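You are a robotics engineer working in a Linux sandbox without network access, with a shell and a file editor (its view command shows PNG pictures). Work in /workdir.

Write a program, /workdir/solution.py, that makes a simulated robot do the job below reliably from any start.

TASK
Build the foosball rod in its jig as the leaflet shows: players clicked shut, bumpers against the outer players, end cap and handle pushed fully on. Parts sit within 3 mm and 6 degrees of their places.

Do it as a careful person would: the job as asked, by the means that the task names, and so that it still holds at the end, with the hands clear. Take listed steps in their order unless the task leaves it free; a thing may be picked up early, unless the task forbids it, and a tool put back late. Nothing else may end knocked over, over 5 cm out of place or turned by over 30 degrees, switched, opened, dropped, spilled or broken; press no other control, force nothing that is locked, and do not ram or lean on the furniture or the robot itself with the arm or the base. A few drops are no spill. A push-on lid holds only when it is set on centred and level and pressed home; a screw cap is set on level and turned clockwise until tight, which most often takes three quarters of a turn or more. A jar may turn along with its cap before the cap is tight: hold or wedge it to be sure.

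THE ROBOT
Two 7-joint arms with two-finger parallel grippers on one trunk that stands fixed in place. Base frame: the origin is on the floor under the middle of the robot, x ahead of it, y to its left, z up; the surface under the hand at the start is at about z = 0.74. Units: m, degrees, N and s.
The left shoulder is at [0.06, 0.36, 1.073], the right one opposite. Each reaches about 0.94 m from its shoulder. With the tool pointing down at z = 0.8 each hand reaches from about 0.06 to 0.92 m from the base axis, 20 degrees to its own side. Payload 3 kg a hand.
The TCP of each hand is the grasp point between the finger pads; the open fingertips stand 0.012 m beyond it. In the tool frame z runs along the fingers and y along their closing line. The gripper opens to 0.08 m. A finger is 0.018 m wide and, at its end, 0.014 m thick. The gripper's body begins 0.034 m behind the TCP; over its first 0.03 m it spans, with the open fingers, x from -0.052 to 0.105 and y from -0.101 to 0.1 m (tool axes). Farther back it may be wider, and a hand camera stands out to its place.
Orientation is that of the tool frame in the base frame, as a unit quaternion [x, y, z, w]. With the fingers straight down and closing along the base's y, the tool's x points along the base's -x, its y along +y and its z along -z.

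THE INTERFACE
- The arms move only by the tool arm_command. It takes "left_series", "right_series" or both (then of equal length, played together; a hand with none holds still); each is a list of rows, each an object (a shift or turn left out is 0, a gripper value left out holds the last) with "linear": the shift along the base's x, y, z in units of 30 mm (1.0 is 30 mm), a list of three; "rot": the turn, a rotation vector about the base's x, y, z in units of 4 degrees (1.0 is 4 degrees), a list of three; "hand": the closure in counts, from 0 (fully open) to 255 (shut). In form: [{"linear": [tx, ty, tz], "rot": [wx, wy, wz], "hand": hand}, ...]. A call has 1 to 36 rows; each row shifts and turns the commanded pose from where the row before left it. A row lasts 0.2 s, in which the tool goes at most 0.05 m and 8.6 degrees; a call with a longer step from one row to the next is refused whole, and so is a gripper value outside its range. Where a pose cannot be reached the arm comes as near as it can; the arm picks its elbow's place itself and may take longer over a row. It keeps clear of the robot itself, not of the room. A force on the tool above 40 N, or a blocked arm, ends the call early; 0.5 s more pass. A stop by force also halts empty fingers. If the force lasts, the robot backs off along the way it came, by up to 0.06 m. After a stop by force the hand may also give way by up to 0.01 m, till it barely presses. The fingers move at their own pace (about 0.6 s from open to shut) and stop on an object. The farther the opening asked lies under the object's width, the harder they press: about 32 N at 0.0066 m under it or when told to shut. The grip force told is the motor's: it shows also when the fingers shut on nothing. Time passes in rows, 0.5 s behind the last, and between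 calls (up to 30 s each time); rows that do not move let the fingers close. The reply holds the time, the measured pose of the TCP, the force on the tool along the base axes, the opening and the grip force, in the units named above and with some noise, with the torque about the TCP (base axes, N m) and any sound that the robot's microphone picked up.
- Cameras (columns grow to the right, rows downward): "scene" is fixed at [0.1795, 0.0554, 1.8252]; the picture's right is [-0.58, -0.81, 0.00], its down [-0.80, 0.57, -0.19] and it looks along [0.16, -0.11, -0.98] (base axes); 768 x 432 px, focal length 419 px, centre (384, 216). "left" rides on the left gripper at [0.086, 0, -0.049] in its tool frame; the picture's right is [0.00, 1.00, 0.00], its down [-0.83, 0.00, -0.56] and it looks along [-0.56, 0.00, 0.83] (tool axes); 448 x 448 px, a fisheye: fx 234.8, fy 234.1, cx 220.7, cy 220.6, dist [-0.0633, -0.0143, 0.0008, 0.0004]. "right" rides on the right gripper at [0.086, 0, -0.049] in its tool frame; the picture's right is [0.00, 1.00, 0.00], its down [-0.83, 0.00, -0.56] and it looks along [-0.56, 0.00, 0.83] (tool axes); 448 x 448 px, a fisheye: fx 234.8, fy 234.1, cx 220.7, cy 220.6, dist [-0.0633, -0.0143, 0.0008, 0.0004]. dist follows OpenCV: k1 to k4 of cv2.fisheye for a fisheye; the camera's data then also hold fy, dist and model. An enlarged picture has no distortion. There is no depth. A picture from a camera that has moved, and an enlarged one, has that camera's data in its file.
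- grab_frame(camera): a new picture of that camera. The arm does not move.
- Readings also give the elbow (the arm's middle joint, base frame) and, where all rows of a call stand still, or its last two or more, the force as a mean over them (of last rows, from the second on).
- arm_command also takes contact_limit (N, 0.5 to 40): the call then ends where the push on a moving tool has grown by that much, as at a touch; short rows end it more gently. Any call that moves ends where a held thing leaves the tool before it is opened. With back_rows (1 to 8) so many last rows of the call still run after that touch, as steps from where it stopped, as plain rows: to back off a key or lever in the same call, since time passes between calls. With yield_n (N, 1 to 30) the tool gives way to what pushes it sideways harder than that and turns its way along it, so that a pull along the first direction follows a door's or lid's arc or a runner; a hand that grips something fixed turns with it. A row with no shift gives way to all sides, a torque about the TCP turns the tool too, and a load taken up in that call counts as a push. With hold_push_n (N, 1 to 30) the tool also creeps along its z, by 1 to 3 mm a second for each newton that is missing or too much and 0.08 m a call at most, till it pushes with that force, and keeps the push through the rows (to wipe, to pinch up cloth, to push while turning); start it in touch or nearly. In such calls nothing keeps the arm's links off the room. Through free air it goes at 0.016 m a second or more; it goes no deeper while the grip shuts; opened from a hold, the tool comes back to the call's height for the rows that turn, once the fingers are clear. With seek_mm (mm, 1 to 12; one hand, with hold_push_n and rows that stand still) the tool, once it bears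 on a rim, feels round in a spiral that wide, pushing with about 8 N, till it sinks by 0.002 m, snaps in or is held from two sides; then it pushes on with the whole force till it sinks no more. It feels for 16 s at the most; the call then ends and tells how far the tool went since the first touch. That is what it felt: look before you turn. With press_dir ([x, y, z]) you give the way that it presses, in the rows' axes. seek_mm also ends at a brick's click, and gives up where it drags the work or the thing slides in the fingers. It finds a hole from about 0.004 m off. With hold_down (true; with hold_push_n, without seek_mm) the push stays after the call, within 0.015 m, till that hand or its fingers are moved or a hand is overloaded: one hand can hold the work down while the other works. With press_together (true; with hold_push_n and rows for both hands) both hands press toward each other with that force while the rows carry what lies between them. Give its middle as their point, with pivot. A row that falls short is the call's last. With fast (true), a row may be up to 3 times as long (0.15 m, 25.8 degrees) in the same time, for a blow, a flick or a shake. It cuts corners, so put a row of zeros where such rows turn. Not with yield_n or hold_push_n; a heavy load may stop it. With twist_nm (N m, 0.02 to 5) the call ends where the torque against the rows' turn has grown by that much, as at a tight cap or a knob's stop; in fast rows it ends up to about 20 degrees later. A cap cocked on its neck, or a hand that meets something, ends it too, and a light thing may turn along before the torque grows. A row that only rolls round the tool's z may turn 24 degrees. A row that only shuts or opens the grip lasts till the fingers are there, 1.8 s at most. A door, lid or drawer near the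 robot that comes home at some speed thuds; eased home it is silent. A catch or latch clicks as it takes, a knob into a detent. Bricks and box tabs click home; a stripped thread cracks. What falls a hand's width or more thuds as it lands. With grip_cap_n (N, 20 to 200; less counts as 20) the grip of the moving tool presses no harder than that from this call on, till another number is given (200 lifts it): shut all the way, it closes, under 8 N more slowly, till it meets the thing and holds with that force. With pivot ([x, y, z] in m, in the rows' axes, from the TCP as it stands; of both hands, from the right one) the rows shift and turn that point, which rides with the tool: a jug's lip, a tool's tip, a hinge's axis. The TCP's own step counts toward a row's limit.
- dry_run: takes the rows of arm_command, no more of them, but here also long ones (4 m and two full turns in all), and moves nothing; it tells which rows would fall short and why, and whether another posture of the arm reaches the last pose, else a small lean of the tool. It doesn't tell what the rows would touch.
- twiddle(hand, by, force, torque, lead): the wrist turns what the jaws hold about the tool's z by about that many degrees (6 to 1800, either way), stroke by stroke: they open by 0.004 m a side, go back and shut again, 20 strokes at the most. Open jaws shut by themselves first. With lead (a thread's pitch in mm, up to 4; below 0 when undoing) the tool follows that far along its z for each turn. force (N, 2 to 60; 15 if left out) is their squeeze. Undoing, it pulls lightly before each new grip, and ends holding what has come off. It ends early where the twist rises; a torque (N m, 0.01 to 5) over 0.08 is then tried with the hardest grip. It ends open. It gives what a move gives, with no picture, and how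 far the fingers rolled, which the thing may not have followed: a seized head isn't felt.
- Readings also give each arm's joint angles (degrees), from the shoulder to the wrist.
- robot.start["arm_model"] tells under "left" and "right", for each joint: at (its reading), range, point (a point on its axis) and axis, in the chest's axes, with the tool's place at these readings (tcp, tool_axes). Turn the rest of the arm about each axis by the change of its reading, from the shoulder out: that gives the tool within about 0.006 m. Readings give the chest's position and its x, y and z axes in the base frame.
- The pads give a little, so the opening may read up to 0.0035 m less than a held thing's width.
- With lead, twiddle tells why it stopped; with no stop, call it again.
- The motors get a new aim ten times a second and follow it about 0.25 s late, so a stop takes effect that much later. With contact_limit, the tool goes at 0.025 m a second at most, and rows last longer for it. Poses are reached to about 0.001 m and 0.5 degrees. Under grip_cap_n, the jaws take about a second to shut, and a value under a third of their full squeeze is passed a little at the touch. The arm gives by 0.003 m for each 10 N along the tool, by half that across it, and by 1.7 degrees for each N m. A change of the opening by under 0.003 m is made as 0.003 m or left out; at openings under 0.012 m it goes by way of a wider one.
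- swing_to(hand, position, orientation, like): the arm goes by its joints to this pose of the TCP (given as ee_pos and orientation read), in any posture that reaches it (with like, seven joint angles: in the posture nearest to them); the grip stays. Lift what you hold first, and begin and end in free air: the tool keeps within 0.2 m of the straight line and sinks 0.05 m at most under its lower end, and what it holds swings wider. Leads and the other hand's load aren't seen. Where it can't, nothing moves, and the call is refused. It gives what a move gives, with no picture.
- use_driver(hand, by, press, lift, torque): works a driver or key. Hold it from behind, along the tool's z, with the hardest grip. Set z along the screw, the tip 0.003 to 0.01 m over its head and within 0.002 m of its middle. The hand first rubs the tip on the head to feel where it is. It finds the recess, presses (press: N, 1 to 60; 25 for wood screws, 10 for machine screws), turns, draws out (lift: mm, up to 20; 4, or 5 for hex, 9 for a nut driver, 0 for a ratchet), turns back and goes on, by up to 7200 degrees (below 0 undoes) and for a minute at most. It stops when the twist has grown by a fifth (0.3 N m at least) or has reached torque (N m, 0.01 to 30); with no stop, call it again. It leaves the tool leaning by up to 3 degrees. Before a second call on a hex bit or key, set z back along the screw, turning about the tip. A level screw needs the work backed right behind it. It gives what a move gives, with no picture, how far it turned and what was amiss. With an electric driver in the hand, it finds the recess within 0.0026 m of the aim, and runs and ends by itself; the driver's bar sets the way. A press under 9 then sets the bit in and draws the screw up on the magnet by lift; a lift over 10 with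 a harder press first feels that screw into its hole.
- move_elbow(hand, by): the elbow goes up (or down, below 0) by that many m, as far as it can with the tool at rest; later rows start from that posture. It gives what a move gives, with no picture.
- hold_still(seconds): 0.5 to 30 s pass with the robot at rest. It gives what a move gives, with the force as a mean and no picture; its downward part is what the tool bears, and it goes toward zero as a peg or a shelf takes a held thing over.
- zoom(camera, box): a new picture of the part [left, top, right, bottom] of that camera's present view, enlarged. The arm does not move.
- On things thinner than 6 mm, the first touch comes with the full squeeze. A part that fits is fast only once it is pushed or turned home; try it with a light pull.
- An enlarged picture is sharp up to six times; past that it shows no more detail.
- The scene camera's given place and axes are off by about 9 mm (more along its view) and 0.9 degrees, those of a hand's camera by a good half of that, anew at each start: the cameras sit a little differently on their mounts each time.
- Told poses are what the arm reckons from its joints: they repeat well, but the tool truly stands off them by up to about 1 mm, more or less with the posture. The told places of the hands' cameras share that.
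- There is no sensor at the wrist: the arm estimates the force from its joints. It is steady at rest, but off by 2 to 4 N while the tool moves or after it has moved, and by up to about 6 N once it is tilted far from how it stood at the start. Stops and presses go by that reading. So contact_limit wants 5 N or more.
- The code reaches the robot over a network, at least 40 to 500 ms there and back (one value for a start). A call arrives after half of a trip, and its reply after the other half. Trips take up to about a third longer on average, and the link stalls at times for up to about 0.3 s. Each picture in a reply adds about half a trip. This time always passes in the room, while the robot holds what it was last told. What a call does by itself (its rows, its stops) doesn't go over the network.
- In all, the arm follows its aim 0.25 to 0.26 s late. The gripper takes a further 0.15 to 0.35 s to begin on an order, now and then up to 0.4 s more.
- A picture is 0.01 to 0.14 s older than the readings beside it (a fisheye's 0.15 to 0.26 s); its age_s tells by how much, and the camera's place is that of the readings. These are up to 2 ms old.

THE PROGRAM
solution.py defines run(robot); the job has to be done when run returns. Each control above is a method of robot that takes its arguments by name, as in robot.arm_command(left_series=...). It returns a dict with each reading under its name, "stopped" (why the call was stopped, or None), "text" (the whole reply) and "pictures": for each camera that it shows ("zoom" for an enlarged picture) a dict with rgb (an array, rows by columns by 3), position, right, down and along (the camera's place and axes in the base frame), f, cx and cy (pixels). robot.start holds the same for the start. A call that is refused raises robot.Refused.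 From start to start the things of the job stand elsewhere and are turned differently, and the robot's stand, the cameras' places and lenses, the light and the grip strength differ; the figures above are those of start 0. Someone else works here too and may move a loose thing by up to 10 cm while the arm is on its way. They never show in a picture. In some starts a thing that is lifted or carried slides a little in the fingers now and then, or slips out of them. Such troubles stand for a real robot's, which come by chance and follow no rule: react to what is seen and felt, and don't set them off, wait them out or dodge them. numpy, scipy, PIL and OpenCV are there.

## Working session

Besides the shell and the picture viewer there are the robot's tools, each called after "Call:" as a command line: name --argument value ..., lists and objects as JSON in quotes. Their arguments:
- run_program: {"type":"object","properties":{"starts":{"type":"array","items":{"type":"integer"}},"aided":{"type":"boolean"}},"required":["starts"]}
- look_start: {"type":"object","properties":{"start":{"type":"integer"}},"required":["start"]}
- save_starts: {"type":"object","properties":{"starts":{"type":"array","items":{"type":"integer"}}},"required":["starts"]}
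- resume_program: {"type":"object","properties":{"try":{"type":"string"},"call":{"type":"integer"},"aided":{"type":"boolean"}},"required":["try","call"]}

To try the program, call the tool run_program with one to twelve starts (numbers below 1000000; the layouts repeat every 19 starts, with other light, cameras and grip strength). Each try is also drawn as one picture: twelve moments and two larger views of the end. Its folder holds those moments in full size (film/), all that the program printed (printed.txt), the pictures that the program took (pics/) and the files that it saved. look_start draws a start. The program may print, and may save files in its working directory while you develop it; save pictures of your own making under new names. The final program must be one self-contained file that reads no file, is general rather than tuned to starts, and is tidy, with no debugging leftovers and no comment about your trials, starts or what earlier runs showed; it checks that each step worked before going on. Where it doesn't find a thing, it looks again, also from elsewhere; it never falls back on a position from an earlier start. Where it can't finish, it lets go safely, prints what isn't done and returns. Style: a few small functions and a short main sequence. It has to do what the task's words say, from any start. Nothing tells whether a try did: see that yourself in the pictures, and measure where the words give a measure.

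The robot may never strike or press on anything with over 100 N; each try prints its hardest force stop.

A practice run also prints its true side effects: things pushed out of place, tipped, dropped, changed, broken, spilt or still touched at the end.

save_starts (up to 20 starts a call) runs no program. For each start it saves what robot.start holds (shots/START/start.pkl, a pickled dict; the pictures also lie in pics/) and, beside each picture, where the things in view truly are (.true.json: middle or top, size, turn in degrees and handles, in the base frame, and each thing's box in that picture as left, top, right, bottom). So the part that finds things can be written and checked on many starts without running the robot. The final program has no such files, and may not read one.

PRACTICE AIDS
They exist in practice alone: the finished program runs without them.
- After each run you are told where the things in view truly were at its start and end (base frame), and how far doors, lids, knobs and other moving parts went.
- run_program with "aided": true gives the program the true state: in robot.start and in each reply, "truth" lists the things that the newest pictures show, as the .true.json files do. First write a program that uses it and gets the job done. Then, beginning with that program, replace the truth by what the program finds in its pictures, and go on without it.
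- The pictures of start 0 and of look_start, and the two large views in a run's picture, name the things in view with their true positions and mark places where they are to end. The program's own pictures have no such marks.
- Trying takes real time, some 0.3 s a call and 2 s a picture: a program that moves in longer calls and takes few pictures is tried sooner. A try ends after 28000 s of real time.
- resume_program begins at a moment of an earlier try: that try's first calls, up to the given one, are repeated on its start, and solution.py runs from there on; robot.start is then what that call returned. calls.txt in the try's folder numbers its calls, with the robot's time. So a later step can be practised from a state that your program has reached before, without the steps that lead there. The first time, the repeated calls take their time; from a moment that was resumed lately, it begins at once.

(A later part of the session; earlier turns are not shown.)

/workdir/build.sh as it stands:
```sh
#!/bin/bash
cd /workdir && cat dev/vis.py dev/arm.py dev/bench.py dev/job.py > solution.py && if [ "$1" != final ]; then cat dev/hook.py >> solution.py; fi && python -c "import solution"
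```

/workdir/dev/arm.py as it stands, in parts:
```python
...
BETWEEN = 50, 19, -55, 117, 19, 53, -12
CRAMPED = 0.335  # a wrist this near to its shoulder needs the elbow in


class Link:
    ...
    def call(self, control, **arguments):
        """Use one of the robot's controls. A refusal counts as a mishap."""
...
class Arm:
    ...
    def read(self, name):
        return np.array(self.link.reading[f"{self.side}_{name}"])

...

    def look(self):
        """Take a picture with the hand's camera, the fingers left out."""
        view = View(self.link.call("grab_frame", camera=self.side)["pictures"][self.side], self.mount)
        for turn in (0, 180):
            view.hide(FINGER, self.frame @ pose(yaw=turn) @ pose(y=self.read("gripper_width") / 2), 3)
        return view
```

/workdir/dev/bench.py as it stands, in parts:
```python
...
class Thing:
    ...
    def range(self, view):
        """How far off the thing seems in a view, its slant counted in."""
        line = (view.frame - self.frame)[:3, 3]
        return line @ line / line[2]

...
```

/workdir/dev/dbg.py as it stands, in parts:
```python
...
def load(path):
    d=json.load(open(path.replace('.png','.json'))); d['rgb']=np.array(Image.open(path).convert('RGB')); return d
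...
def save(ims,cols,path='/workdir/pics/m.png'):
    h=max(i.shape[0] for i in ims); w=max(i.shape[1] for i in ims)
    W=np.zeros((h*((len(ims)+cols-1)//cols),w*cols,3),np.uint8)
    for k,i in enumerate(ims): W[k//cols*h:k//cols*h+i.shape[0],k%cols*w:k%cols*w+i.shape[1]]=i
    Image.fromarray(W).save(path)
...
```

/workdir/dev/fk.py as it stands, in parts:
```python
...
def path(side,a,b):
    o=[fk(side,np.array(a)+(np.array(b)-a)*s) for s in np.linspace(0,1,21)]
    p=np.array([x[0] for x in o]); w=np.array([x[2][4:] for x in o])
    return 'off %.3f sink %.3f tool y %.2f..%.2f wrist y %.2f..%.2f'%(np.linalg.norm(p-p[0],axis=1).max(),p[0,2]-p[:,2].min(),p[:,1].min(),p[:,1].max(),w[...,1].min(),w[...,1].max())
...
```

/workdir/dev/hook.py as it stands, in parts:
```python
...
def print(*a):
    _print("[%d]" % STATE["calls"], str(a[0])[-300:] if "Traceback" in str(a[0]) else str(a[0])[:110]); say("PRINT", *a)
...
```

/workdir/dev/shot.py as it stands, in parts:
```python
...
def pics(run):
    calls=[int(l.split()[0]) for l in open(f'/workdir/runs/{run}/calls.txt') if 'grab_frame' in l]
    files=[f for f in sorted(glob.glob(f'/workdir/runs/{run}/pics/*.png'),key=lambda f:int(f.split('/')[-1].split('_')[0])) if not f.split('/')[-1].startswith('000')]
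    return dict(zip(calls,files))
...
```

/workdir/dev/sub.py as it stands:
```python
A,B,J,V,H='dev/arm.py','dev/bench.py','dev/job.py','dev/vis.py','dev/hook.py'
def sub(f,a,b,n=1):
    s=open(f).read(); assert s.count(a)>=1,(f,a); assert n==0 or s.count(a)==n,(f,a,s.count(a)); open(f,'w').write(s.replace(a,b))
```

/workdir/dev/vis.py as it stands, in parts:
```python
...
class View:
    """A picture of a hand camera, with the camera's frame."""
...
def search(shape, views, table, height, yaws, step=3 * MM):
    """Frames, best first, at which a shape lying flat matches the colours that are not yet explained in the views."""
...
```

```bash
cd /workdir; head -20 runs/073_start111/log.txt | cut -c1-200; ls runs/073_start111/pics | head; cat dev/shot.py; python dev/shot.py 073_start111 5 7 9
```

```text
[0 0s] STEP finding the jig
[2 8s] swing left [-22.  13.  -2. 116.   0.  51. -24.]
[5 17s]   fit find_jig jig d [-3.7  1.2  0.  -0.2  0.   0. ] share 0.28 
[7 20s]   fit find_jig jig d [-3.4 -1.2  0.   0.   0.   0. ] share 0.24 
[9 23s]   fit find_jig jig d [-3.9  1.   0.   0.   0.   0. ] share 0.24 
[9 23s] PRINT finding the jig: the jig was not seen
[9 23s] recover 
[18 40s]   fit find_jig jig d [-3.6  0.1  0.  -0.1  0.   0. ] share 0.26 
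[20 42s]   fit find_jig jig d [-4.  1.  0. -0.  0.  0.] share 0.28 
[22 46s]   fit find_jig jig d [-3.3 -1.5  0.   0.3  0.   0. ] share 0.24 
[22 46s] PRINT finding the jig: the jig was not seen
[22 46s] recover 
[31 61s]   fit find_jig jig d [-3.2 -0.4  0.   0.   0.   0. ] share 0.22 
[33 64s]   fit find_jig jig d [-3.7  3.1  0.  -0.1  0.   0. ] share 0.26 
[35 67s]   fit find_jig jig d [-4.   3.6  0.   0.1  0.   0. ] share 0.29 
[35 67s] PRINT finding the jig: the jig was not seen
[35 67s] recover 
[44 84s]   fit find_jig jig d [-3.4 -3.   0.   0.1  0.   0. ] share 0.29 
[46 88s]   fit find_jig jig d [-3.3 -0.8  0.  -0.2  0.   0. ] share 0.24 
[48 90s]   fit find_jig jig d [-3.8  2.7  0.   0.   0.   0. ] share 0.28 
000_left.json
000_left.png
000_right.json
000_right.png
000_scene.json
000_scene.png
008_left.json
008_left.png
010_left.json
010_left.png
"""pictures by call number: shot.py RUN call call ... (crop=N for centre crop)"""
import sys,glob; sys.path.insert(0,'/workdir/dev')
from dbg import *
def pics(run):
    calls=[int(l.split()[0]) for l in open(f'/workdir/runs/{run}/calls.txt') if 'grab_frame' in l]
    files=[f for f in sorted(glob.glob(f'/workdir/runs/{run}/pics/*.png'),key=lambda f:int(f.split('/')[-1].split('_')[0])) if not f.split('/')[-1].startswith('000')]
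    return dict(zip(calls,files))
if __name__=='__main__':
    P=pics(sys.argv[1]); ims=[]
    for c in sys.argv[2:]:
        k=max(x for x in P if x<=int(c)); im=load(P[k])['rgb'][::-1,::-1].copy(); cv2.putText(im,str(k),(5,20),0,0.7,(255,255,0),2); ims.append(im)
    save(ims,4)
```

```bash
cd /workdir && cat dev/dbg.py; ls dev; python - <<'EOF'
import sys; sys.path.insert(0,'dev')
from shot import *
P=pics('073_start111')
v=View(load(P[5]),np.eye(4))
ims=[v.rgb.astype(np.uint8)]+[np.repeat((v.maps[c]*255).astype(np.uint8)[...,None],3,2) for c in ('wood','green','red','yellow','black')]
save([i[::-1,::-1].copy() for i in ims],3)
EOF
```

```text
import numpy as np, cv2, json, glob, pickle
from PIL import Image
def load(path):
    d=json.load(open(path.replace('.png','.json'))); d['rgb']=np.array(Image.open(path).convert('RGB')); return d
def overlay(S,v,items,sc=2,reach=1.0,crop=False):
    im=cv2.resize(v.lens['rgb'],None,fx=sc,fy=sc,interpolation=cv2.INTER_CUBIC); U=[]
    for shape,T in items:
        pl=S.inv(v.frame)@T
        p,n,s,t=v.borders(shape,pl,reach*S.MM)[:4]
        u=v.project(S.apply(pl,p)); e=abs(((u-s)*n).sum(1)); U.append(u)
        for uu,tt,ee in zip(u,t,e):
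            cv2.circle(im,tuple(np.round(((uu+.5)*sc-.5)*16).astype(int)),10,(0,0,255) if tt>.4 and ee<1.2 else (255,0,0),-1,cv2.LINE_AA,4)
    if crop:
        U=np.vstack(U); c=(U.min(0)+U.max(0))/2*sc; h=(np.ptp(U,axis=0).max()/2+12)*sc
        im=cv2.resize(cv2.getRectSubPix(im,(int(2*h),int(2*h)),tuple(c)),(crop,crop),interpolation=cv2.INTER_AREA)
    return im
def save(ims,cols,path='/workdir/pics/m.png'):
    h=max(i.shape[0] for i in ims); w=max(i.shape[1] for i in ims)
    W=np.zeros((h*((len(ims)+cols-1)//cols),w*cols,3),np.uint8)
    for k,i in enumerate(ims): W[k//cols*h:k//cols*h+i.shape[0],k%cols*w:k%cols*w+i.shape[1]]=i
    Image.fromarray(W).save(path)
def six(T):
    from scipy.spatial.transform import Rotation
    return np.round(np.r_[T[:3,3]*1000,Rotation.from_matrix(T[:3,:3]).as_euler('ZYX',degrees=True)],2)
np.set_printoptions(suppress=True,linewidth=160)
arm.py
base0.py
bench.py
cal0.pkl
cal0.py
col.py
data.py
dbg.py
drops.py
ex.py
exp1.py
exp10.py
exp11.py
exp12.py
exp13.py
exp14.py
exp15.py
exp16.py
exp17.py
exp18.py
exp19.py
exp2.py
exp20.py
exp21.py
exp22.py
exp3.py
exp4.py
exp5.py
exp6.py
exp7.py
exp8.py
exp9.py
expbase.py
fk.py
hand.py
hook.py
jigfit.py
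jigs.pkl
job.py
lay.py
meas.py
meas2.py
mont.py
off.py
old
old36
old40
old55
old64
old65
old67
old69
old72
plan.py
rep.py
shot.py
slips.py
stat.py
sub.py
sum.py
t1.py
t2.py
t3.py
t4.py
t_rod.py
thr.py
tip.py
tip2.py
tip3.py
vis.pyTraceback (most recent call last):
  File "<stdin>", line 4, in <module>
NameError: name 'View' is not defined
```

View /workdir/pics/m.png

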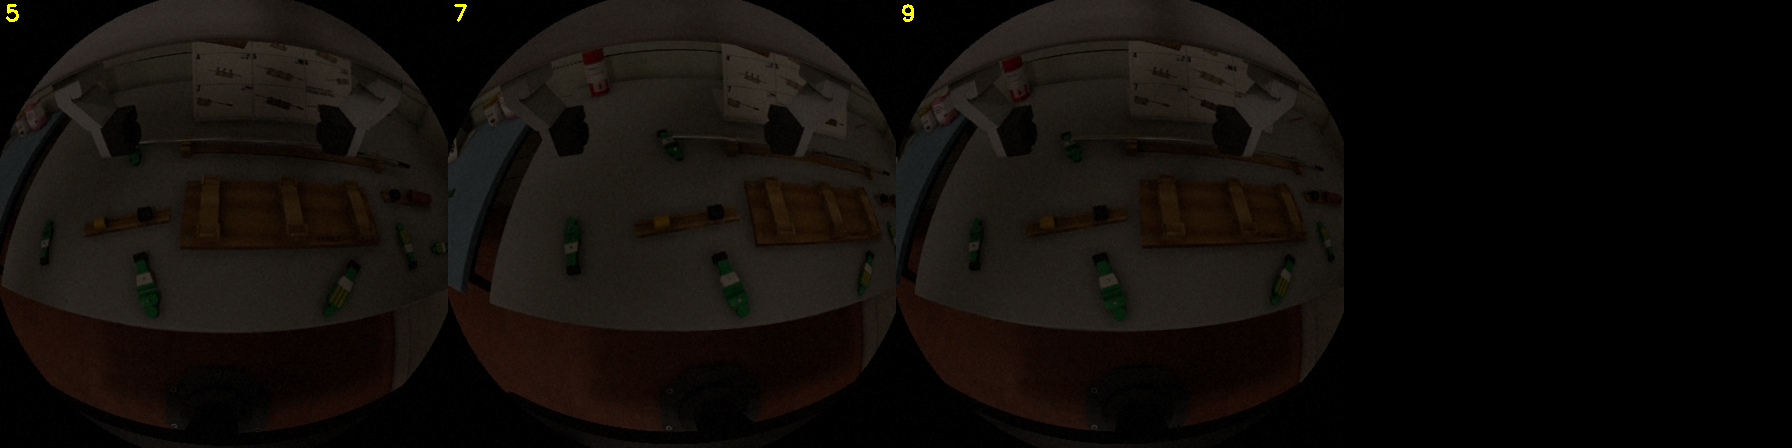

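```bash
cd /workdir && cat > dev/light.py <<'EOF'
import glob,re,numpy as np,cv2
from PIL import Image
seen={}
for f in glob.glob('/workdir/runs/*/pics/000_left.png')+glob.glob('/workdir/shots/*/pics/000_left.png'):
    s=int(re.search(r'(?:start|shots/)(\d+)',f).group(1))
    if s not in seen or 'shots' in f or f>seen[s]: seen[s]=f
def stat(f):
    im=np.array(Image.open(f).convert('RGB')).astype(np.float32)[170:330,100:350]
    med=np.median(im.reshape(-1,3),0)
    hp=im-cv2.GaussianBlur(im,(0,0),1.5)
    return med, 1.48*np.median(abs(hp[...,1])), (im.max(2)>250).mean()
rows=[]
for s,f in seen.items():
    l=stat(f); r=stat(f.replace('left','right')); rows.append((s,l,r))
if __name__=='__main__':
    rows.sort(key=lambda r:min(r[1][0][1],r[2][0][1]))
    print(len(rows))
    for s,l,r in rows[:14]+rows[len(rows)//2:len(rows)//2+2]+rows[-8:]:
        print(s,l[0].astype(int),'n%.1f sat%.2f'%l[1:],'|',r[0].astype(int),'n%.1f sat%.2f'%r[1:])
EOF
python dev/light.py; ls shots | wc -l; ls shots/0 shots/0/pics
```

```text
120
111 [28 23 18] n1.5 sat0.00 | [136 119  99] n1.5 sat0.00
48 [124 124 109] n2.2 sat0.00 | [88 85 75] n2.1 sat0.00
116 [117 111  93] n1.9 sat0.00 | [96 89 76] n1.4 sat0.00
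54 [88 89 79] n1.7 sat0.00 | [134 129 113] n1.4 sat0.00
97 [110 106  85] n2.5 sat0.00 | [93 89 74] n1.9 sat0.00
68 [116 109  97] n2.9 sat0.00 | [102  90  76] n2.0 sat0.00
102 [94 92 78] n1.8 sat0.00 | [166 157 135] n2.3 sat0.00
63 [125 121 114] n2.4 sat0.00 | [95 95 87] n1.5 sat0.00
46 [132 124 108] n1.0 sat0.00 | [95 97 86] n1.6 sat0.00
92 [149 139 118] n2.2 sat0.00 | [114  99  75] n1.7 sat0.00
22 [104  99  83] n2.2 sat0.00 | [135 130 113] n1.4 sat0.00
12 [120 127 111] n1.1 sat0.00 | [102 100  85] n1.5 sat0.00
7 [ 99 100  90] n1.0 sat0.00 | [110 102  93] n2.0 sat0.00
108 [129 127 115] n1.0 sat0.00 | [110 100  86] n1.2 sat0.00
93 [139 136 120] n0.9 sat0.00 | [120 115 103] n2.6 sat0.00
71 [116 116 107] n2.0 sat0.00 | [123 115 102] n2.8 sat0.00
37 [131 140 132] n1.7 sat0.00 | [133 133 122] n1.8 sat0.00
16 [134 133 124] n1.0 sat0.00 | [160 142 117] n2.1 sat0.02
10 [148 143 120] n2.1 sat0.00 | [137 134 117] n3.0 sat0.00
107 [142 147 143] n1.0 sat0.00 | [132 136 131] n1.9 sat0.00
45 [136 138 123] n1.2 sat0.00 | [147 142 123] n2.1 sat0.00
77 [144 142 124] n1.0 sat0.00 | [171 164 147] n1.8 sat0.00
89 [154 147 128] n1.5 sat0.00 | [159 148 129] n2.1 sat0.00
103 [157 155 139] n1.4 sat0.00 | [152 153 139] n2.8 sat0.00
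19
shots/0:
pics
start.pkl

shots/0/pics:
000_left.json
000_left.png
000_left.true.json
000_right.json
000_right.png
000_right.true.json
000_scene.json
000_scene.png
000_scene.true.json
```

Call:
save_starts --starts '[200,201,202,203,204,205,206,207,208,209,210,211,212,213,214,215,216,217,218,219]'

```text
shots/200: start.pkl, pics/000_scene.true.json, pics/000_right.true.json, pics/000_left.true.json
shots/201: start.pkl, pics/000_scene.true.json, pics/000_right.true.json, pics/000_left.true.json
shots/202: start.pkl, pics/000_scene.true.json, pics/000_right.true.json, pics/000_left.true.json
shots/203: start.pkl, pics/000_scene.true.json, pics/000_right.true.json, pics/000_left.true.json
shots/204: start.pkl, pics/000_scene.true.json, pics/000_right.true.json, pics/000_left.true.json
shots/205: start.pkl, pics/000_scene.true.json, pics/000_right.true.json, pics/000_left.true.json
shots/206: start.pkl, pics/000_scene.true.json, pics/000_right.true.json, pics/000_left.true.json
shots/207: start.pkl, pics/000_scene.true.json, pics/000_right.true.json, pics/000_left.true.json
shots/208: start.pkl, pics/000_scene.true.json, pics/000_right.true.json, pics/000_left.true.json
shots/209: start.pkl, pics/000_scene.true.json, pics/000_right.true.json, pics/000_left.true.json
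shots/210: start.pkl, pics/000_scene.true.json, pics/000_right.true.json, pics/000_left.true.json
shots/211: start.pkl, pics/000_scene.true.json, pics/000_right.true.json, pics/000_left.true.json
shots/212: start.pkl, pics/000_scene.true.json, pics/000_right.true.json, pics/000_left.true.json
shots/213: start.pkl, pics/000_scene.true.json, pics/000_right.true.json, pics/000_left.true.json
shots/214: start.pkl, pics/000_scene.true.json, pics/000_right.true.json, pics/000_left.true.json
shots/215: start.pkl, pics/000_scene.true.json, pics/000_right.true.json, pics/000_left.true.json
shots/216: start.pkl, pics/000_scene.true.json, pics/000_right.true.json, pics/000_left.true.json
shots/217: start.pkl, pics/000_scene.true.json, pics/000_right.true.json, pics/000_left.true.json
shots/218: start.pkl, pics/000_scene.true.json, pics/000_right.true.json, pics/000_left.true.json
shots/219: start.pkl, pics/000_scene.true.json, pics/000_right.true.json, pics/000_left.true.json
```

```bash
cd /workdir && python dev/light.py | head -8; python - <<'EOF'
import sys; sys.path.insert(0,'dev')
from shot import *
P=pics('073_start111')
ims=[load(f'runs/073_start111/pics/000_{s}.png')['rgb'][::-1,::-1].copy() for s in ('left','right')]
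for k in (5,152):
    im=load(P[k])['rgb'].astype(float); print(k, np.median(im[170:330,100:350].reshape(-1,3),0))
    ims.append(np.clip(im*3.2,0,255).astype(np.uint8)[::-1,::-1].copy())
save(ims,4)
print([int(np.median(load(P[k])['rgb'][170:330,100:350,1])) for k in P])
print(json.load(open('runs/073_start111/pics/000_left.json')))
EOF
```

```text
140
111 [28 23 18] n1.5 sat0.00 | [136 119  99] n1.5 sat0.00
48 [124 124 109] n2.2 sat0.00 | [88 85 75] n2.1 sat0.00
116 [117 111  93] n1.9 sat0.00 | [96 89 76] n1.4 sat0.00
54 [88 89 79] n1.7 sat0.00 | [134 129 113] n1.4 sat0.00
97 [110 106  85] n2.5 sat0.00 | [93 89 74] n1.9 sat0.00
68 [116 109  97] n2.9 sat0.00 | [102  90  76] n2.0 sat0.00
102 [94 92 78] n1.8 sat0.00 | [166 157 135] n2.3 sat0.00
5 [26. 19. 12.]
152 [28. 20. 13.]
[19, 25, 21, 24, 21, 24, 25, 23, 20, 21, 25, 22, 21, 22, 23, 24, 23, 23, 20, 26, 24, 21, 21, 23, 24, 22, 18, 20, 23, 22, 20, 21, 21, 20, 23, 20, 77]
{'position': [0.4189, 0.1017, 1.0702], 'right': [0.0019, 1.0, 0.0004], 'down': [0.8273, -0.0018, 0.5618], 'along': [0.5618, -0.0007, -0.8273], 'f': 234.8, 'cx': 220.7, 'cy': 220.6, 'fy': 234.1, 'dist': [-0.0633, -0.0143, 0.0008, 0.0004], 'model': 'fisheye', 'age_s': 0.219}
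```

View /workdir/pics/m.png

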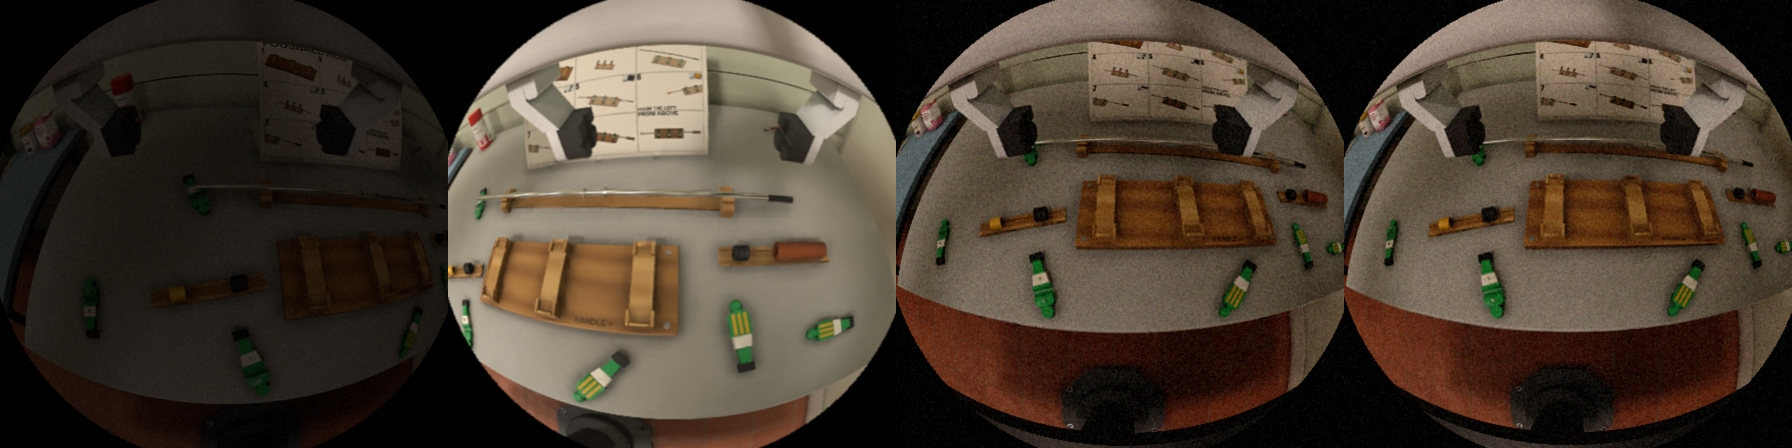

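Call:
save_starts --starts '[220,221,222,223,224,225,226,227,228,229,230,231,232,233,234,235,236,237,238,239]'

```text
shots/220: start.pkl, pics/000_scene.true.json, pics/000_right.true.json, pics/000_left.true.json
shots/221: start.pkl, pics/000_scene.true.json, pics/000_right.true.json, pics/000_left.true.json
shots/222: start.pkl, pics/000_scene.true.json, pics/000_right.true.json, pics/000_left.true.json
shots/223: start.pkl, pics/000_scene.true.json, pics/000_right.true.json, pics/000_left.true.json
shots/224: start.pkl, pics/000_scene.true.json, pics/000_right.true.json, pics/000_left.true.json
shots/225: start.pkl, pics/000_scene.true.json, pics/000_right.true.json, pics/000_left.true.json
shots/226: start.pkl, pics/000_scene.true.json, pics/000_right.true.json, pics/000_left.true.json
shots/227: start.pkl, pics/000_scene.true.json, pics/000_right.true.json, pics/000_left.true.json
shots/228: start.pkl, pics/000_scene.true.json, pics/000_right.true.json, pics/000_left.true.json
shots/229: start.pkl, pics/000_scene.true.json, pics/000_right.true.json, pics/000_left.true.json
shots/230: start.pkl, pics/000_scene.true.json, pics/000_right.true.json, pics/000_left.true.json
shots/231: start.pkl, pics/000_scene.true.json, pics/000_right.true.json, pics/000_left.true.json
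shots/232: start.pkl, pics/000_scene.true.json, pics/000_right.true.json, pics/000_left.true.json
shots/233: start.pkl, pics/000_scene.true.json, pics/000_right.true.json, pics/000_left.true.json
shots/234: start.pkl, pics/000_scene.true.json, pics/000_right.true.json, pics/000_left.true.json
shots/235: start.pkl, pics/000_scene.true.json, pics/000_right.true.json, pics/000_left.true.json
shots/236: start.pkl, pics/000_scene.true.json, pics/000_right.true.json, pics/000_left.true.json
shots/237: start.pkl, pics/000_scene.true.json, pics/000_right.true.json, pics/000_left.true.json
shots/238: start.pkl, pics/000_scene.true.json, pics/000_right.true.json, pics/000_left.true.json
shots/239: start.pkl, pics/000_scene.true.json, pics/000_right.true.json, pics/000_left.true.json
```

Call:
save_starts --starts '[240,241,242,243,244,245,246,247,248,249,250,251,252,253,254,255,256,257,258,259]'

```text
shots/240: start.pkl, pics/000_scene.true.json, pics/000_right.true.json, pics/000_left.true.json
shots/241: start.pkl, pics/000_scene.true.json, pics/000_right.true.json, pics/000_left.true.json
shots/242: start.pkl, pics/000_scene.true.json, pics/000_right.true.json, pics/000_left.true.json
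shots/243: start.pkl, pics/000_scene.true.json, pics/000_right.true.json, pics/000_left.true.json
shots/244: start.pkl, pics/000_scene.true.json, pics/000_right.true.json, pics/000_left.true.json
shots/245: start.pkl, pics/000_scene.true.json, pics/000_right.true.json, pics/000_left.true.json
shots/246: start.pkl, pics/000_scene.true.json, pics/000_right.true.json, pics/000_left.true.json
shots/247: start.pkl, pics/000_scene.true.json, pics/000_right.true.json, pics/000_left.true.json
shots/248: start.pkl, pics/000_scene.true.json, pics/000_right.true.json, pics/000_left.true.json
shots/249: start.pkl, pics/000_scene.true.json, pics/000_right.true.json, pics/000_left.true.json
shots/250: start.pkl, pics/000_scene.true.json, pics/000_right.true.json, pics/000_left.true.json
shots/251: start.pkl, pics/000_scene.true.json, pics/000_right.true.json, pics/000_left.true.json
shots/252: start.pkl, pics/000_scene.true.json, pics/000_right.true.json, pics/000_left.true.json
shots/253: start.pkl, pics/000_scene.true.json, pics/000_right.true.json, pics/000_left.true.json
shots/254: start.pkl, pics/000_scene.true.json, pics/000_right.true.json, pics/000_left.true.json
shots/255: start.pkl, pics/000_scene.true.json, pics/000_right.true.json, pics/000_left.true.json
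shots/256: start.pkl, pics/000_scene.true.json, pics/000_right.true.json, pics/000_left.true.json
shots/257: start.pkl, pics/000_scene.true.json, pics/000_right.true.json, pics/000_left.true.json
shots/258: start.pkl, pics/000_scene.true.json, pics/000_right.true.json, pics/000_left.true.json
shots/259: start.pkl, pics/000_scene.true.json, pics/000_right.true.json, pics/000_left.true.json
```

Call:
save_starts --starts '[260,261,262,263,264,265,266,267,268,269,270,271,272,273,274,275,276,277,278,279]'

```text
shots/260: start.pkl, pics/000_scene.true.json, pics/000_right.true.json, pics/000_left.true.json
shots/261: start.pkl, pics/000_scene.true.json, pics/000_right.true.json, pics/000_left.true.json
shots/262: start.pkl, pics/000_scene.true.json, pics/000_right.true.json, pics/000_left.true.json
shots/263: start.pkl, pics/000_scene.true.json, pics/000_right.true.json, pics/000_left.true.json
shots/264: start.pkl, pics/000_scene.true.json, pics/000_right.true.json, pics/000_left.true.json
shots/265: start.pkl, pics/000_scene.true.json, pics/000_right.true.json, pics/000_left.true.json
shots/266: start.pkl, pics/000_scene.true.json, pics/000_right.true.json, pics/000_left.true.json
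shots/267: start.pkl, pics/000_scene.true.json, pics/000_right.true.json, pics/000_left.true.json
shots/268: start.pkl, pics/000_scene.true.json, pics/000_right.true.json, pics/000_left.true.json
shots/269: start.pkl, pics/000_scene.true.json, pics/000_right.true.json, pics/000_left.true.json
shots/270: start.pkl, pics/000_scene.true.json, pics/000_right.true.json, pics/000_left.true.json
shots/271: start.pkl, pics/000_scene.true.json, pics/000_right.true.json, pics/000_left.true.json
shots/272: start.pkl, pics/000_scene.true.json, pics/000_right.true.json, pics/000_left.true.json
shots/273: start.pkl, pics/000_scene.true.json, pics/000_right.true.json, pics/000_left.true.json
shots/274: start.pkl, pics/000_scene.true.json, pics/000_right.true.json, pics/000_left.true.json
shots/275: start.pkl, pics/000_scene.true.json, pics/000_right.true.json, pics/000_left.true.json
shots/276: start.pkl, pics/000_scene.true.json, pics/000_right.true.json, pics/000_left.true.json
shots/277: start.pkl, pics/000_scene.true.json, pics/000_right.true.json, pics/000_left.true.json
shots/278: start.pkl, pics/000_scene.true.json, pics/000_right.true.json, pics/000_left.true.json
shots/279: start.pkl, pics/000_scene.true.json, pics/000_right.true.json, pics/000_left.true.json
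```

Call:
save_starts --starts '[280,281,282,283,284,285,286,287,288,289,290,291,292,293,294,295,296,297,298,299]'

```text
shots/280: start.pkl, pics/000_scene.true.json, pics/000_right.true.json, pics/000_left.true.json
shots/281: start.pkl, pics/000_scene.true.json, pics/000_right.true.json, pics/000_left.true.json
shots/282: start.pkl, pics/000_scene.true.json, pics/000_right.true.json, pics/000_left.true.json
shots/283: start.pkl, pics/000_scene.true.json, pics/000_right.true.json, pics/000_left.true.json
shots/284: start.pkl, pics/000_scene.true.json, pics/000_right.true.json, pics/000_left.true.json
shots/285: start.pkl, pics/000_scene.true.json, pics/000_right.true.json, pics/000_left.true.json
shots/286: start.pkl, pics/000_scene.true.json, pics/000_right.true.json, pics/000_left.true.json
shots/287: start.pkl, pics/000_scene.true.json, pics/000_right.true.json, pics/000_left.true.json
shots/288: start.pkl, pics/000_scene.true.json, pics/000_right.true.json, pics/000_left.true.json
shots/289: start.pkl, pics/000_scene.true.json, pics/000_right.true.json, pics/000_left.true.json
shots/290: start.pkl, pics/000_scene.true.json, pics/000_right.true.json, pics/000_left.true.json
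shots/291: start.pkl, pics/000_scene.true.json, pics/000_right.true.json, pics/000_left.true.json
shots/292: start.pkl, pics/000_scene.true.json, pics/000_right.true.json, pics/000_left.true.json
shots/293: start.pkl, pics/000_scene.true.json, pics/000_right.true.json, pics/000_left.true.json
shots/294: start.pkl, pics/000_scene.true.json, pics/000_right.true.json, pics/000_left.true.json
shots/295: start.pkl, pics/000_scene.true.json, pics/000_right.true.json, pics/000_left.true.json
shots/296: start.pkl, pics/000_scene.true.json, pics/000_right.true.json, pics/000_left.true.json
shots/297: start.pkl, pics/000_scene.true.json, pics/000_right.true.json, pics/000_left.true.json
shots/298: start.pkl, pics/000_scene.true.json, pics/000_right.true.json, pics/000_left.true.json
shots/299: start.pkl, pics/000_scene.true.json, pics/000_right.true.json, pics/000_left.true.json
```

Call:
save_starts --starts '[300,301,302,303,304,305,306,307,308,309,310,311,312,313,314,315,316,317,318,319]'

```text
shots/300: start.pkl, pics/000_scene.true.json, pics/000_right.true.json, pics/000_left.true.json
shots/301: start.pkl, pics/000_scene.true.json, pics/000_right.true.json, pics/000_left.true.json
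shots/302: start.pkl, pics/000_scene.true.json, pics/000_right.true.json, pics/000_left.true.json
shots/303: start.pkl, pics/000_scene.true.json, pics/000_right.true.json, pics/000_left.true.json
shots/304: start.pkl, pics/000_scene.true.json, pics/000_right.true.json, pics/000_left.true.json
shots/305: start.pkl, pics/000_scene.true.json, pics/000_right.true.json, pics/000_left.true.json
shots/306: start.pkl, pics/000_scene.true.json, pics/000_right.true.json, pics/000_left.true.json
shots/307: start.pkl, pics/000_scene.true.json, pics/000_right.true.json, pics/000_left.true.json
shots/308: start.pkl, pics/000_scene.true.json, pics/000_right.true.json, pics/000_left.true.json
shots/309: start.pkl, pics/000_scene.true.json, pics/000_right.true.json, pics/000_left.true.json
shots/310: start.pkl, pics/000_scene.true.json, pics/000_right.true.json, pics/000_left.true.json
shots/311: start.pkl, pics/000_scene.true.json, pics/000_right.true.json, pics/000_left.true.json
shots/312: start.pkl, pics/000_scene.true.json, pics/000_right.true.json, pics/000_left.true.json
shots/313: start.pkl, pics/000_scene.true.json, pics/000_right.true.json, pics/000_left.true.json
shots/314: start.pkl, pics/000_scene.true.json, pics/000_right.true.json, pics/000_left.true.json
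shots/315: start.pkl, pics/000_scene.true.json, pics/000_right.true.json, pics/000_left.true.json
shots/316: start.pkl, pics/000_scene.true.json, pics/000_right.true.json, pics/000_left.true.json
shots/317: start.pkl, pics/000_scene.true.json, pics/000_right.true.json, pics/000_left.true.json
shots/318: start.pkl, pics/000_scene.true.json, pics/000_right.true.json, pics/000_left.true.json
shots/319: start.pkl, pics/000_scene.true.json, pics/000_right.true.json, pics/000_left.true.json
```

Call:
save_starts --starts '[320,321,322,323,324,325,326,327,328,329,330,331,332,333,334,335,336,337,338,339]'

```text
shots/320: start.pkl, pics/000_scene.true.json, pics/000_right.true.json, pics/000_left.true.json
shots/321: start.pkl, pics/000_scene.true.json, pics/000_right.true.json, pics/000_left.true.json
shots/322: start.pkl, pics/000_scene.true.json, pics/000_right.true.json, pics/000_left.true.json
shots/323: start.pkl, pics/000_scene.true.json, pics/000_right.true.json, pics/000_left.true.json
shots/324: start.pkl, pics/000_scene.true.json, pics/000_right.true.json, pics/000_left.true.json
shots/325: start.pkl, pics/000_scene.true.json, pics/000_right.true.json, pics/000_left.true.json
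shots/326: start.pkl, pics/000_scene.true.json, pics/000_right.true.json, pics/000_left.true.json
shots/327: start.pkl, pics/000_scene.true.json, pics/000_right.true.json, pics/000_left.true.json
shots/328: start.pkl, pics/000_scene.true.json, pics/000_right.true.json, pics/000_left.true.json
shots/329: start.pkl, pics/000_scene.true.json, pics/000_right.true.json, pics/000_left.true.json
shots/330: start.pkl, pics/000_scene.true.json, pics/000_right.true.json, pics/000_left.true.json
shots/331: start.pkl, pics/000_scene.true.json, pics/000_right.true.json, pics/000_left.true.json
shots/332: start.pkl, pics/000_scene.true.json, pics/000_right.true.json, pics/000_left.true.json
shots/333: start.pkl, pics/000_scene.true.json, pics/000_right.true.json, pics/000_left.true.json
shots/334: start.pkl, pics/000_scene.true.json, pics/000_right.true.json, pics/000_left.true.json
shots/335: start.pkl, pics/000_scene.true.json, pics/000_right.true.json, pics/000_left.true.json
shots/336: start.pkl, pics/000_scene.true.json, pics/000_right.true.json, pics/000_left.true.json
shots/337: start.pkl, pics/000_scene.true.json, pics/000_right.true.json, pics/000_left.true.json
shots/338: start.pkl, pics/000_scene.true.json, pics/000_right.true.json, pics/000_left.true.json
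shots/339: start.pkl, pics/000_scene.true.json, pics/000_right.true.json, pics/000_left.true.json
```

Call:
save_starts --starts '[340,341,342,343,344,345,346,347,348,349,350,351,352,353,354,355,356,357,358,359]'

```text
shots/340: start.pkl, pics/000_scene.true.json, pics/000_right.true.json, pics/000_left.true.json
shots/341: start.pkl, pics/000_scene.true.json, pics/000_right.true.json, pics/000_left.true.json
shots/342: start.pkl, pics/000_scene.true.json, pics/000_right.true.json, pics/000_left.true.json
shots/343: start.pkl, pics/000_scene.true.json, pics/000_right.true.json, pics/000_left.true.json
shots/344: start.pkl, pics/000_scene.true.json, pics/000_right.true.json, pics/000_left.true.json
shots/345: start.pkl, pics/000_scene.true.json, pics/000_right.true.json, pics/000_left.true.json
shots/346: start.pkl, pics/000_scene.true.json, pics/000_right.true.json, pics/000_left.true.json
shots/347: start.pkl, pics/000_scene.true.json, pics/000_right.true.json, pics/000_left.true.json
shots/348: start.pkl, pics/000_scene.true.json, pics/000_right.true.json, pics/000_left.true.json
shots/349: start.pkl, pics/000_scene.true.json, pics/000_right.true.json, pics/000_left.true.json
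shots/350: start.pkl, pics/000_scene.true.json, pics/000_right.true.json, pics/000_left.true.json
shots/351: start.pkl, pics/000_scene.true.json, pics/000_right.true.json, pics/000_left.true.json
shots/352: start.pkl, pics/000_scene.true.json, pics/000_right.true.json, pics/000_left.true.json
shots/353: start.pkl, pics/000_scene.true.json, pics/000_right.true.json, pics/000_left.true.json
shots/354: start.pkl, pics/000_scene.true.json, pics/000_right.true.json, pics/000_left.true.json
shots/355: start.pkl, pics/000_scene.true.json, pics/000_right.true.json, pics/000_left.true.json
shots/356: start.pkl, pics/000_scene.true.json, pics/000_right.true.json, pics/000_left.true.json
shots/357: start.pkl, pics/000_scene.true.json, pics/000_right.true.json, pics/000_left.true.json
shots/358: start.pkl, pics/000_scene.true.json, pics/000_right.true.json, pics/000_left.true.json
shots/359: start.pkl, pics/000_scene.true.json, pics/000_right.true.json, pics/000_left.true.json
```

Call:
save_starts --starts '[360,361,362,363,364,365,366,367,368,369,370,371,372,373,374,375,376,377,378,379]'

```text
shots/360: start.pkl, pics/000_scene.true.json, pics/000_right.true.json, pics/000_left.true.json
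shots/361: start.pkl, pics/000_scene.true.json, pics/000_right.true.json, pics/000_left.true.json
shots/362: start.pkl, pics/000_scene.true.json, pics/000_right.true.json, pics/000_left.true.json
shots/363: start.pkl, pics/000_scene.true.json, pics/000_right.true.json, pics/000_left.true.json
shots/364: start.pkl, pics/000_scene.true.json, pics/000_right.true.json, pics/000_left.true.json
shots/365: start.pkl, pics/000_scene.true.json, pics/000_right.true.json, pics/000_left.true.json
shots/366: start.pkl, pics/000_scene.true.json, pics/000_right.true.json, pics/000_left.true.json
shots/367: start.pkl, pics/000_scene.true.json, pics/000_right.true.json, pics/000_left.true.json
shots/368: start.pkl, pics/000_scene.true.json, pics/000_right.true.json, pics/000_left.true.json
shots/369: start.pkl, pics/000_scene.true.json, pics/000_right.true.json, pics/000_left.true.json
shots/370: start.pkl, pics/000_scene.true.json, pics/000_right.true.json, pics/000_left.true.json
shots/371: start.pkl, pics/000_scene.true.json, pics/000_right.true.json, pics/000_left.true.json
shots/372: start.pkl, pics/000_scene.true.json, pics/000_right.true.json, pics/000_left.true.json
shots/373: start.pkl, pics/000_scene.true.json, pics/000_right.true.json, pics/000_left.true.json
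shots/374: start.pkl, pics/000_scene.true.json, pics/000_right.true.json, pics/000_left.true.json
shots/375: start.pkl, pics/000_scene.true.json, pics/000_right.true.json, pics/000_left.true.json
shots/376: start.pkl, pics/000_scene.true.json, pics/000_right.true.json, pics/000_left.true.json
shots/377: start.pkl, pics/000_scene.true.json, pics/000_right.true.json, pics/000_left.true.json
shots/378: start.pkl, pics/000_scene.true.json, pics/000_right.true.json, pics/000_left.true.json
shots/379: start.pkl, pics/000_scene.true.json, pics/000_right.true.json, pics/000_left.true.json
```

```bash
cd /workdir; cat > dev/light2.py <<'EOF'
import sys; sys.path.insert(0,'/workdir/dev')
from light import *
from dbg import save
R=[]
for s,f in seen.items():
    for cam in ('left','right','scene'):
        g=f.replace('left',cam); im=np.array(Image.open(g).convert('RGB')).astype(np.float32)
        c=im[100:380,70:380] if cam!='scene' else im
        med=np.median(c.reshape(-1,3),0); y=c[...,1]
        hp=y-cv2.GaussianBlur(y,(0,0),1.5)
        gr=np.hypot(cv2.Sobel(cv2.GaussianBlur(y,(0,0),.7),-1,1,0),cv2.Sobel(cv2.GaussianBlur(y,(0,0),.7),-1,0,1))
        R.append(dict(s=s,cam=cam,f=g,level=med[1],top=np.percentile(y,99),low=np.percentile(y,1)/med[1],noise=1.48*np.median(abs(hp))/med[1],sat=(c.max(2)>250).mean(),warm=np.log(med[0]/med[1]),gold=np.log(med[1]/med[2]),sharp=np.percentile(gr,99.5)/med[1]))
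if __name__=='__main__':
    for cams in (('left','right'),('scene',)):
        Q=[r for r in R if r['cam'] in cams]; print(cams,len(Q))
        for k in ('level','low','noise','sat','warm','gold','sharp'):
            Q.sort(key=lambda r:r[k]); f=lambda r:'%d%s:%.3g'%(r['s'],r['cam'][0],r[k])
            print(' ',k,*map(f,Q[:5]),'.. %.3g ..'%Q[len(Q)//2][k],*map(f,Q[-5:]))
EOF
python dev/light2.py
```

```text
('left', 'right') 600
  level 111l:25 48r:84 329r:86 97r:87 54l:91 .. 126 .. 255l:165 75l:168 268l:174 355r:177 352l:186
  low 111l:0.08 44l:0.2 348l:0.212 310l:0.215 205l:0.218 .. 0.296 .. 348r:0.359 346l:0.361 63l:0.367 353l:0.371 2l:0.388
  noise 79l:0.00696 93l:0.0072 32l:0.00744 107l:0.00752 217r:0.00768 .. 0.0145 .. 301r:0.0282 316r:0.0282 19r:0.0294 50r:0.0302 111l:0.0641
  sat 79l:0 93l:0 32l:0 107l:0 307l:0 .. 0 .. 25r:0.067 202r:0.0702 266r:0.0737 352l:0.0982 355r:0.109
  warm 290l:-0.106 3l:-0.0968 343l:-0.0656 34r:-0.0645 37l:-0.0623 .. 0.0339 .. 338l:0.152 20r:0.157 94l:0.169 33l:0.204 250r:0.268
  gold 107l:0.013 252r:0.0164 290l:0.0218 101l:0.0389 3l:0.0392 .. 0.132 .. 250r:0.24 72r:0.242 320l:0.246 111l:0.274 375r:0.28
  sharp 74l:1.65 210l:1.66 275l:1.66 2l:1.68 237l:1.7 .. 2.36 .. 46r:3.13 25l:3.13 19r:3.14 211r:3.19 240r:3.2
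('scene',) 300
  level 20s:85 78s:89 280s:89 81s:90 331s:90 .. 119 .. 265s:161 332s:161 83s:163 252s:165 281s:177
  low 63s:0.0977 29s:0.104 41s:0.132 233s:0.133 273s:0.138 .. 0.248 .. 340s:0.333 201s:0.333 7s:0.337 243s:0.346 302s:0.348
  noise 368s:0.00655 281s:0.0066 254s:0.0067 214s:0.00683 41s:0.00697 .. 0.0144 .. 52s:0.0262 70s:0.0271 35s:0.0272 249s:0.0276 339s:0.0286
  sat 360s:0 324s:0 370s:0 309s:0 210s:0 .. 0.0184 .. 108s:0.116 57s:0.122 98s:0.133 281s:0.185 234s:0.194
  warm 282s:-0.091 107s:-0.067 13s:-0.0437 353s:-0.0389 63s:-0.0383 .. 0.0606 .. 78s:0.248 363s:0.267 271s:0.271 364s:0.295 43s:0.307
  gold 305s:0.0278 252s:0.037 107s:0.0377 331s:0.0455 254s:0.0475 .. 0.144 .. 310s:0.245 306s:0.246 95s:0.246 230s:0.268 72s:0.28
  sharp 277s:2.32 67s:2.37 254s:2.41 265s:2.41 119s:2.44 .. 3.51 .. 78s:4.64 81s:4.67 379s:4.7 306s:4.84 249s:4.87
```

```bash
cd /workdir && python - <<'EOF'
import glob,numpy as np
from PIL import Image
from multiprocessing import Pool
def lv(f):
    a=np.array(Image.open(f).convert('RGB')); return np.percentile(a,80), f
for pat in ('073_start111','073_start116','072_start97','072_start102','04?_start48','0[45]?_start54','05?_start68','072_start103'):
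    F=[f for f in glob.glob(f'runs/{pat}/pics/*.png') if 'scene' not in f]
    for side in ('left','right'):
        L=sorted(lv(f)[0] for f in F if side in f)
        if L: print(pat,side,len(L),L[:3],L[len(L)//2],L[-1])
EOF
grep -n "rgb" dev/{vis,arm,bench,job}.py
```

```text
073_start111 left 37 [np.float64(26.0), np.float64(27.0), np.float64(29.0)] 31.0 35.0
073_start111 right 1 [np.float64(149.0)] 149.0 149.0
073_start116 left 33 [np.float64(116.0), np.float64(123.0), np.float64(124.0)] 137.0 153.0
073_start116 right 46 [np.float64(91.0), np.float64(99.0), np.float64(99.0)] 113.0 158.0
072_start97 left 33 [np.float64(119.0), np.float64(126.0), np.float64(127.0)] 139.0 153.0
072_start97 right 46 [np.float64(91.0), np.float64(92.0), np.float64(94.0)] 111.0 148.0
072_start102 left 36 [np.float64(100.0), np.float64(104.0), np.float64(110.0)] 127.0 139.0
072_start102 right 42 [np.float64(97.0), np.float64(105.0), np.float64(106.0)] 133.0 163.0
04?_start48 left 37 [np.float64(114.0), np.float64(122.0), np.float64(127.0)] 137.0 159.0
04?_start48 right 48 [np.float64(74.0), np.float64(78.0), np.float64(81.0)] 99.0 135.0
0[45]?_start54 left 41 [np.float64(80.0), np.float64(89.0), np.float64(91.0)] 103.0 113.0
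0[45]?_start54 right 58 [np.float64(115.0), np.float64(116.0), np.float64(118.0)] 137.0 179.0
05?_start68 left 38 [np.float64(110.0), np.float64(117.0), np.float64(119.0)] 135.0 145.0
05?_start68 right 46 [np.float64(101.0), np.float64(102.0), np.float64(103.0)] 123.0 158.0
072_start103 left 50 [np.float64(115.0), np.float64(116.0), np.float64(125.0)] 154.0 193.0
072_start103 right 40 [np.float64(127.0), np.float64(129.0), np.float64(133.0)] 150.0 197.0
dev/vis.py:215:def colour_maps(rgb):
dev/vis.py:217:    logs = np.log(cv2.GaussianBlur(rgb, (0, 0), 0.7) + 4)
dev/vis.py:247:        self.rgb = picture["rgb"].astype(np.float32)
dev/vis.py:248:        self.maps = colour_maps(self.rgb)
dev/vis.py:250:        rows, columns = np.indices(self.rgb.shape[:2])
dev/vis.py:298:        rgb = sample(self.rgb, lines)
dev/vis.py:299:        slope = np.linalg.norm(rgb[:, 5:-3] - rgb[:, 3:-5], axis=2)
dev/vis.py:388:    shades = [np.log(cv2.GaussianBlur(view.rgb, (0, 0), 1).sum(axis=2) + 10) for view in views]
```

```bash
cd /workdir && python - <<'EOF'
exec(open('dev/sub.py').read())
sub(A, '''    def look(self):
        """Take a picture with the hand's camera, the fingers left out."""
        view = View(self.link.call("grab_frame", camera=self.side)["pictures"][self.side], self.mount)
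''', '''    def picture(self):
        return self.link.call("grab_frame", camera=self.side)["pictures"][self.side]

    def look(self):
        """Take a picture with the hand's camera, the fingers left out. A dim camera's pictures are added up."""
        picture = self.picture()
        count = int(BRIGHT / max(np.percentile(picture["rgb"], 80), BRIGHT / 8))
        rgb = sum((self.picture()["rgb"] for _ in range(count - 1)), picture["rgb"].astype(np.float32))
        view = View({**picture, "rgb": rgb}, self.mount)
''')
sub(A, '''CRAMPED = 0.335  # a wrist this near to its shoulder needs the elbow in
''', '''CRAMPED = 0.335  # a wrist this near to its shoulder needs the elbow in
BRIGHT = 140  # the level of the table in a well exposed picture
''')
EOF
./build.sh && python -c "import solution"
```

```text
(no output)
```

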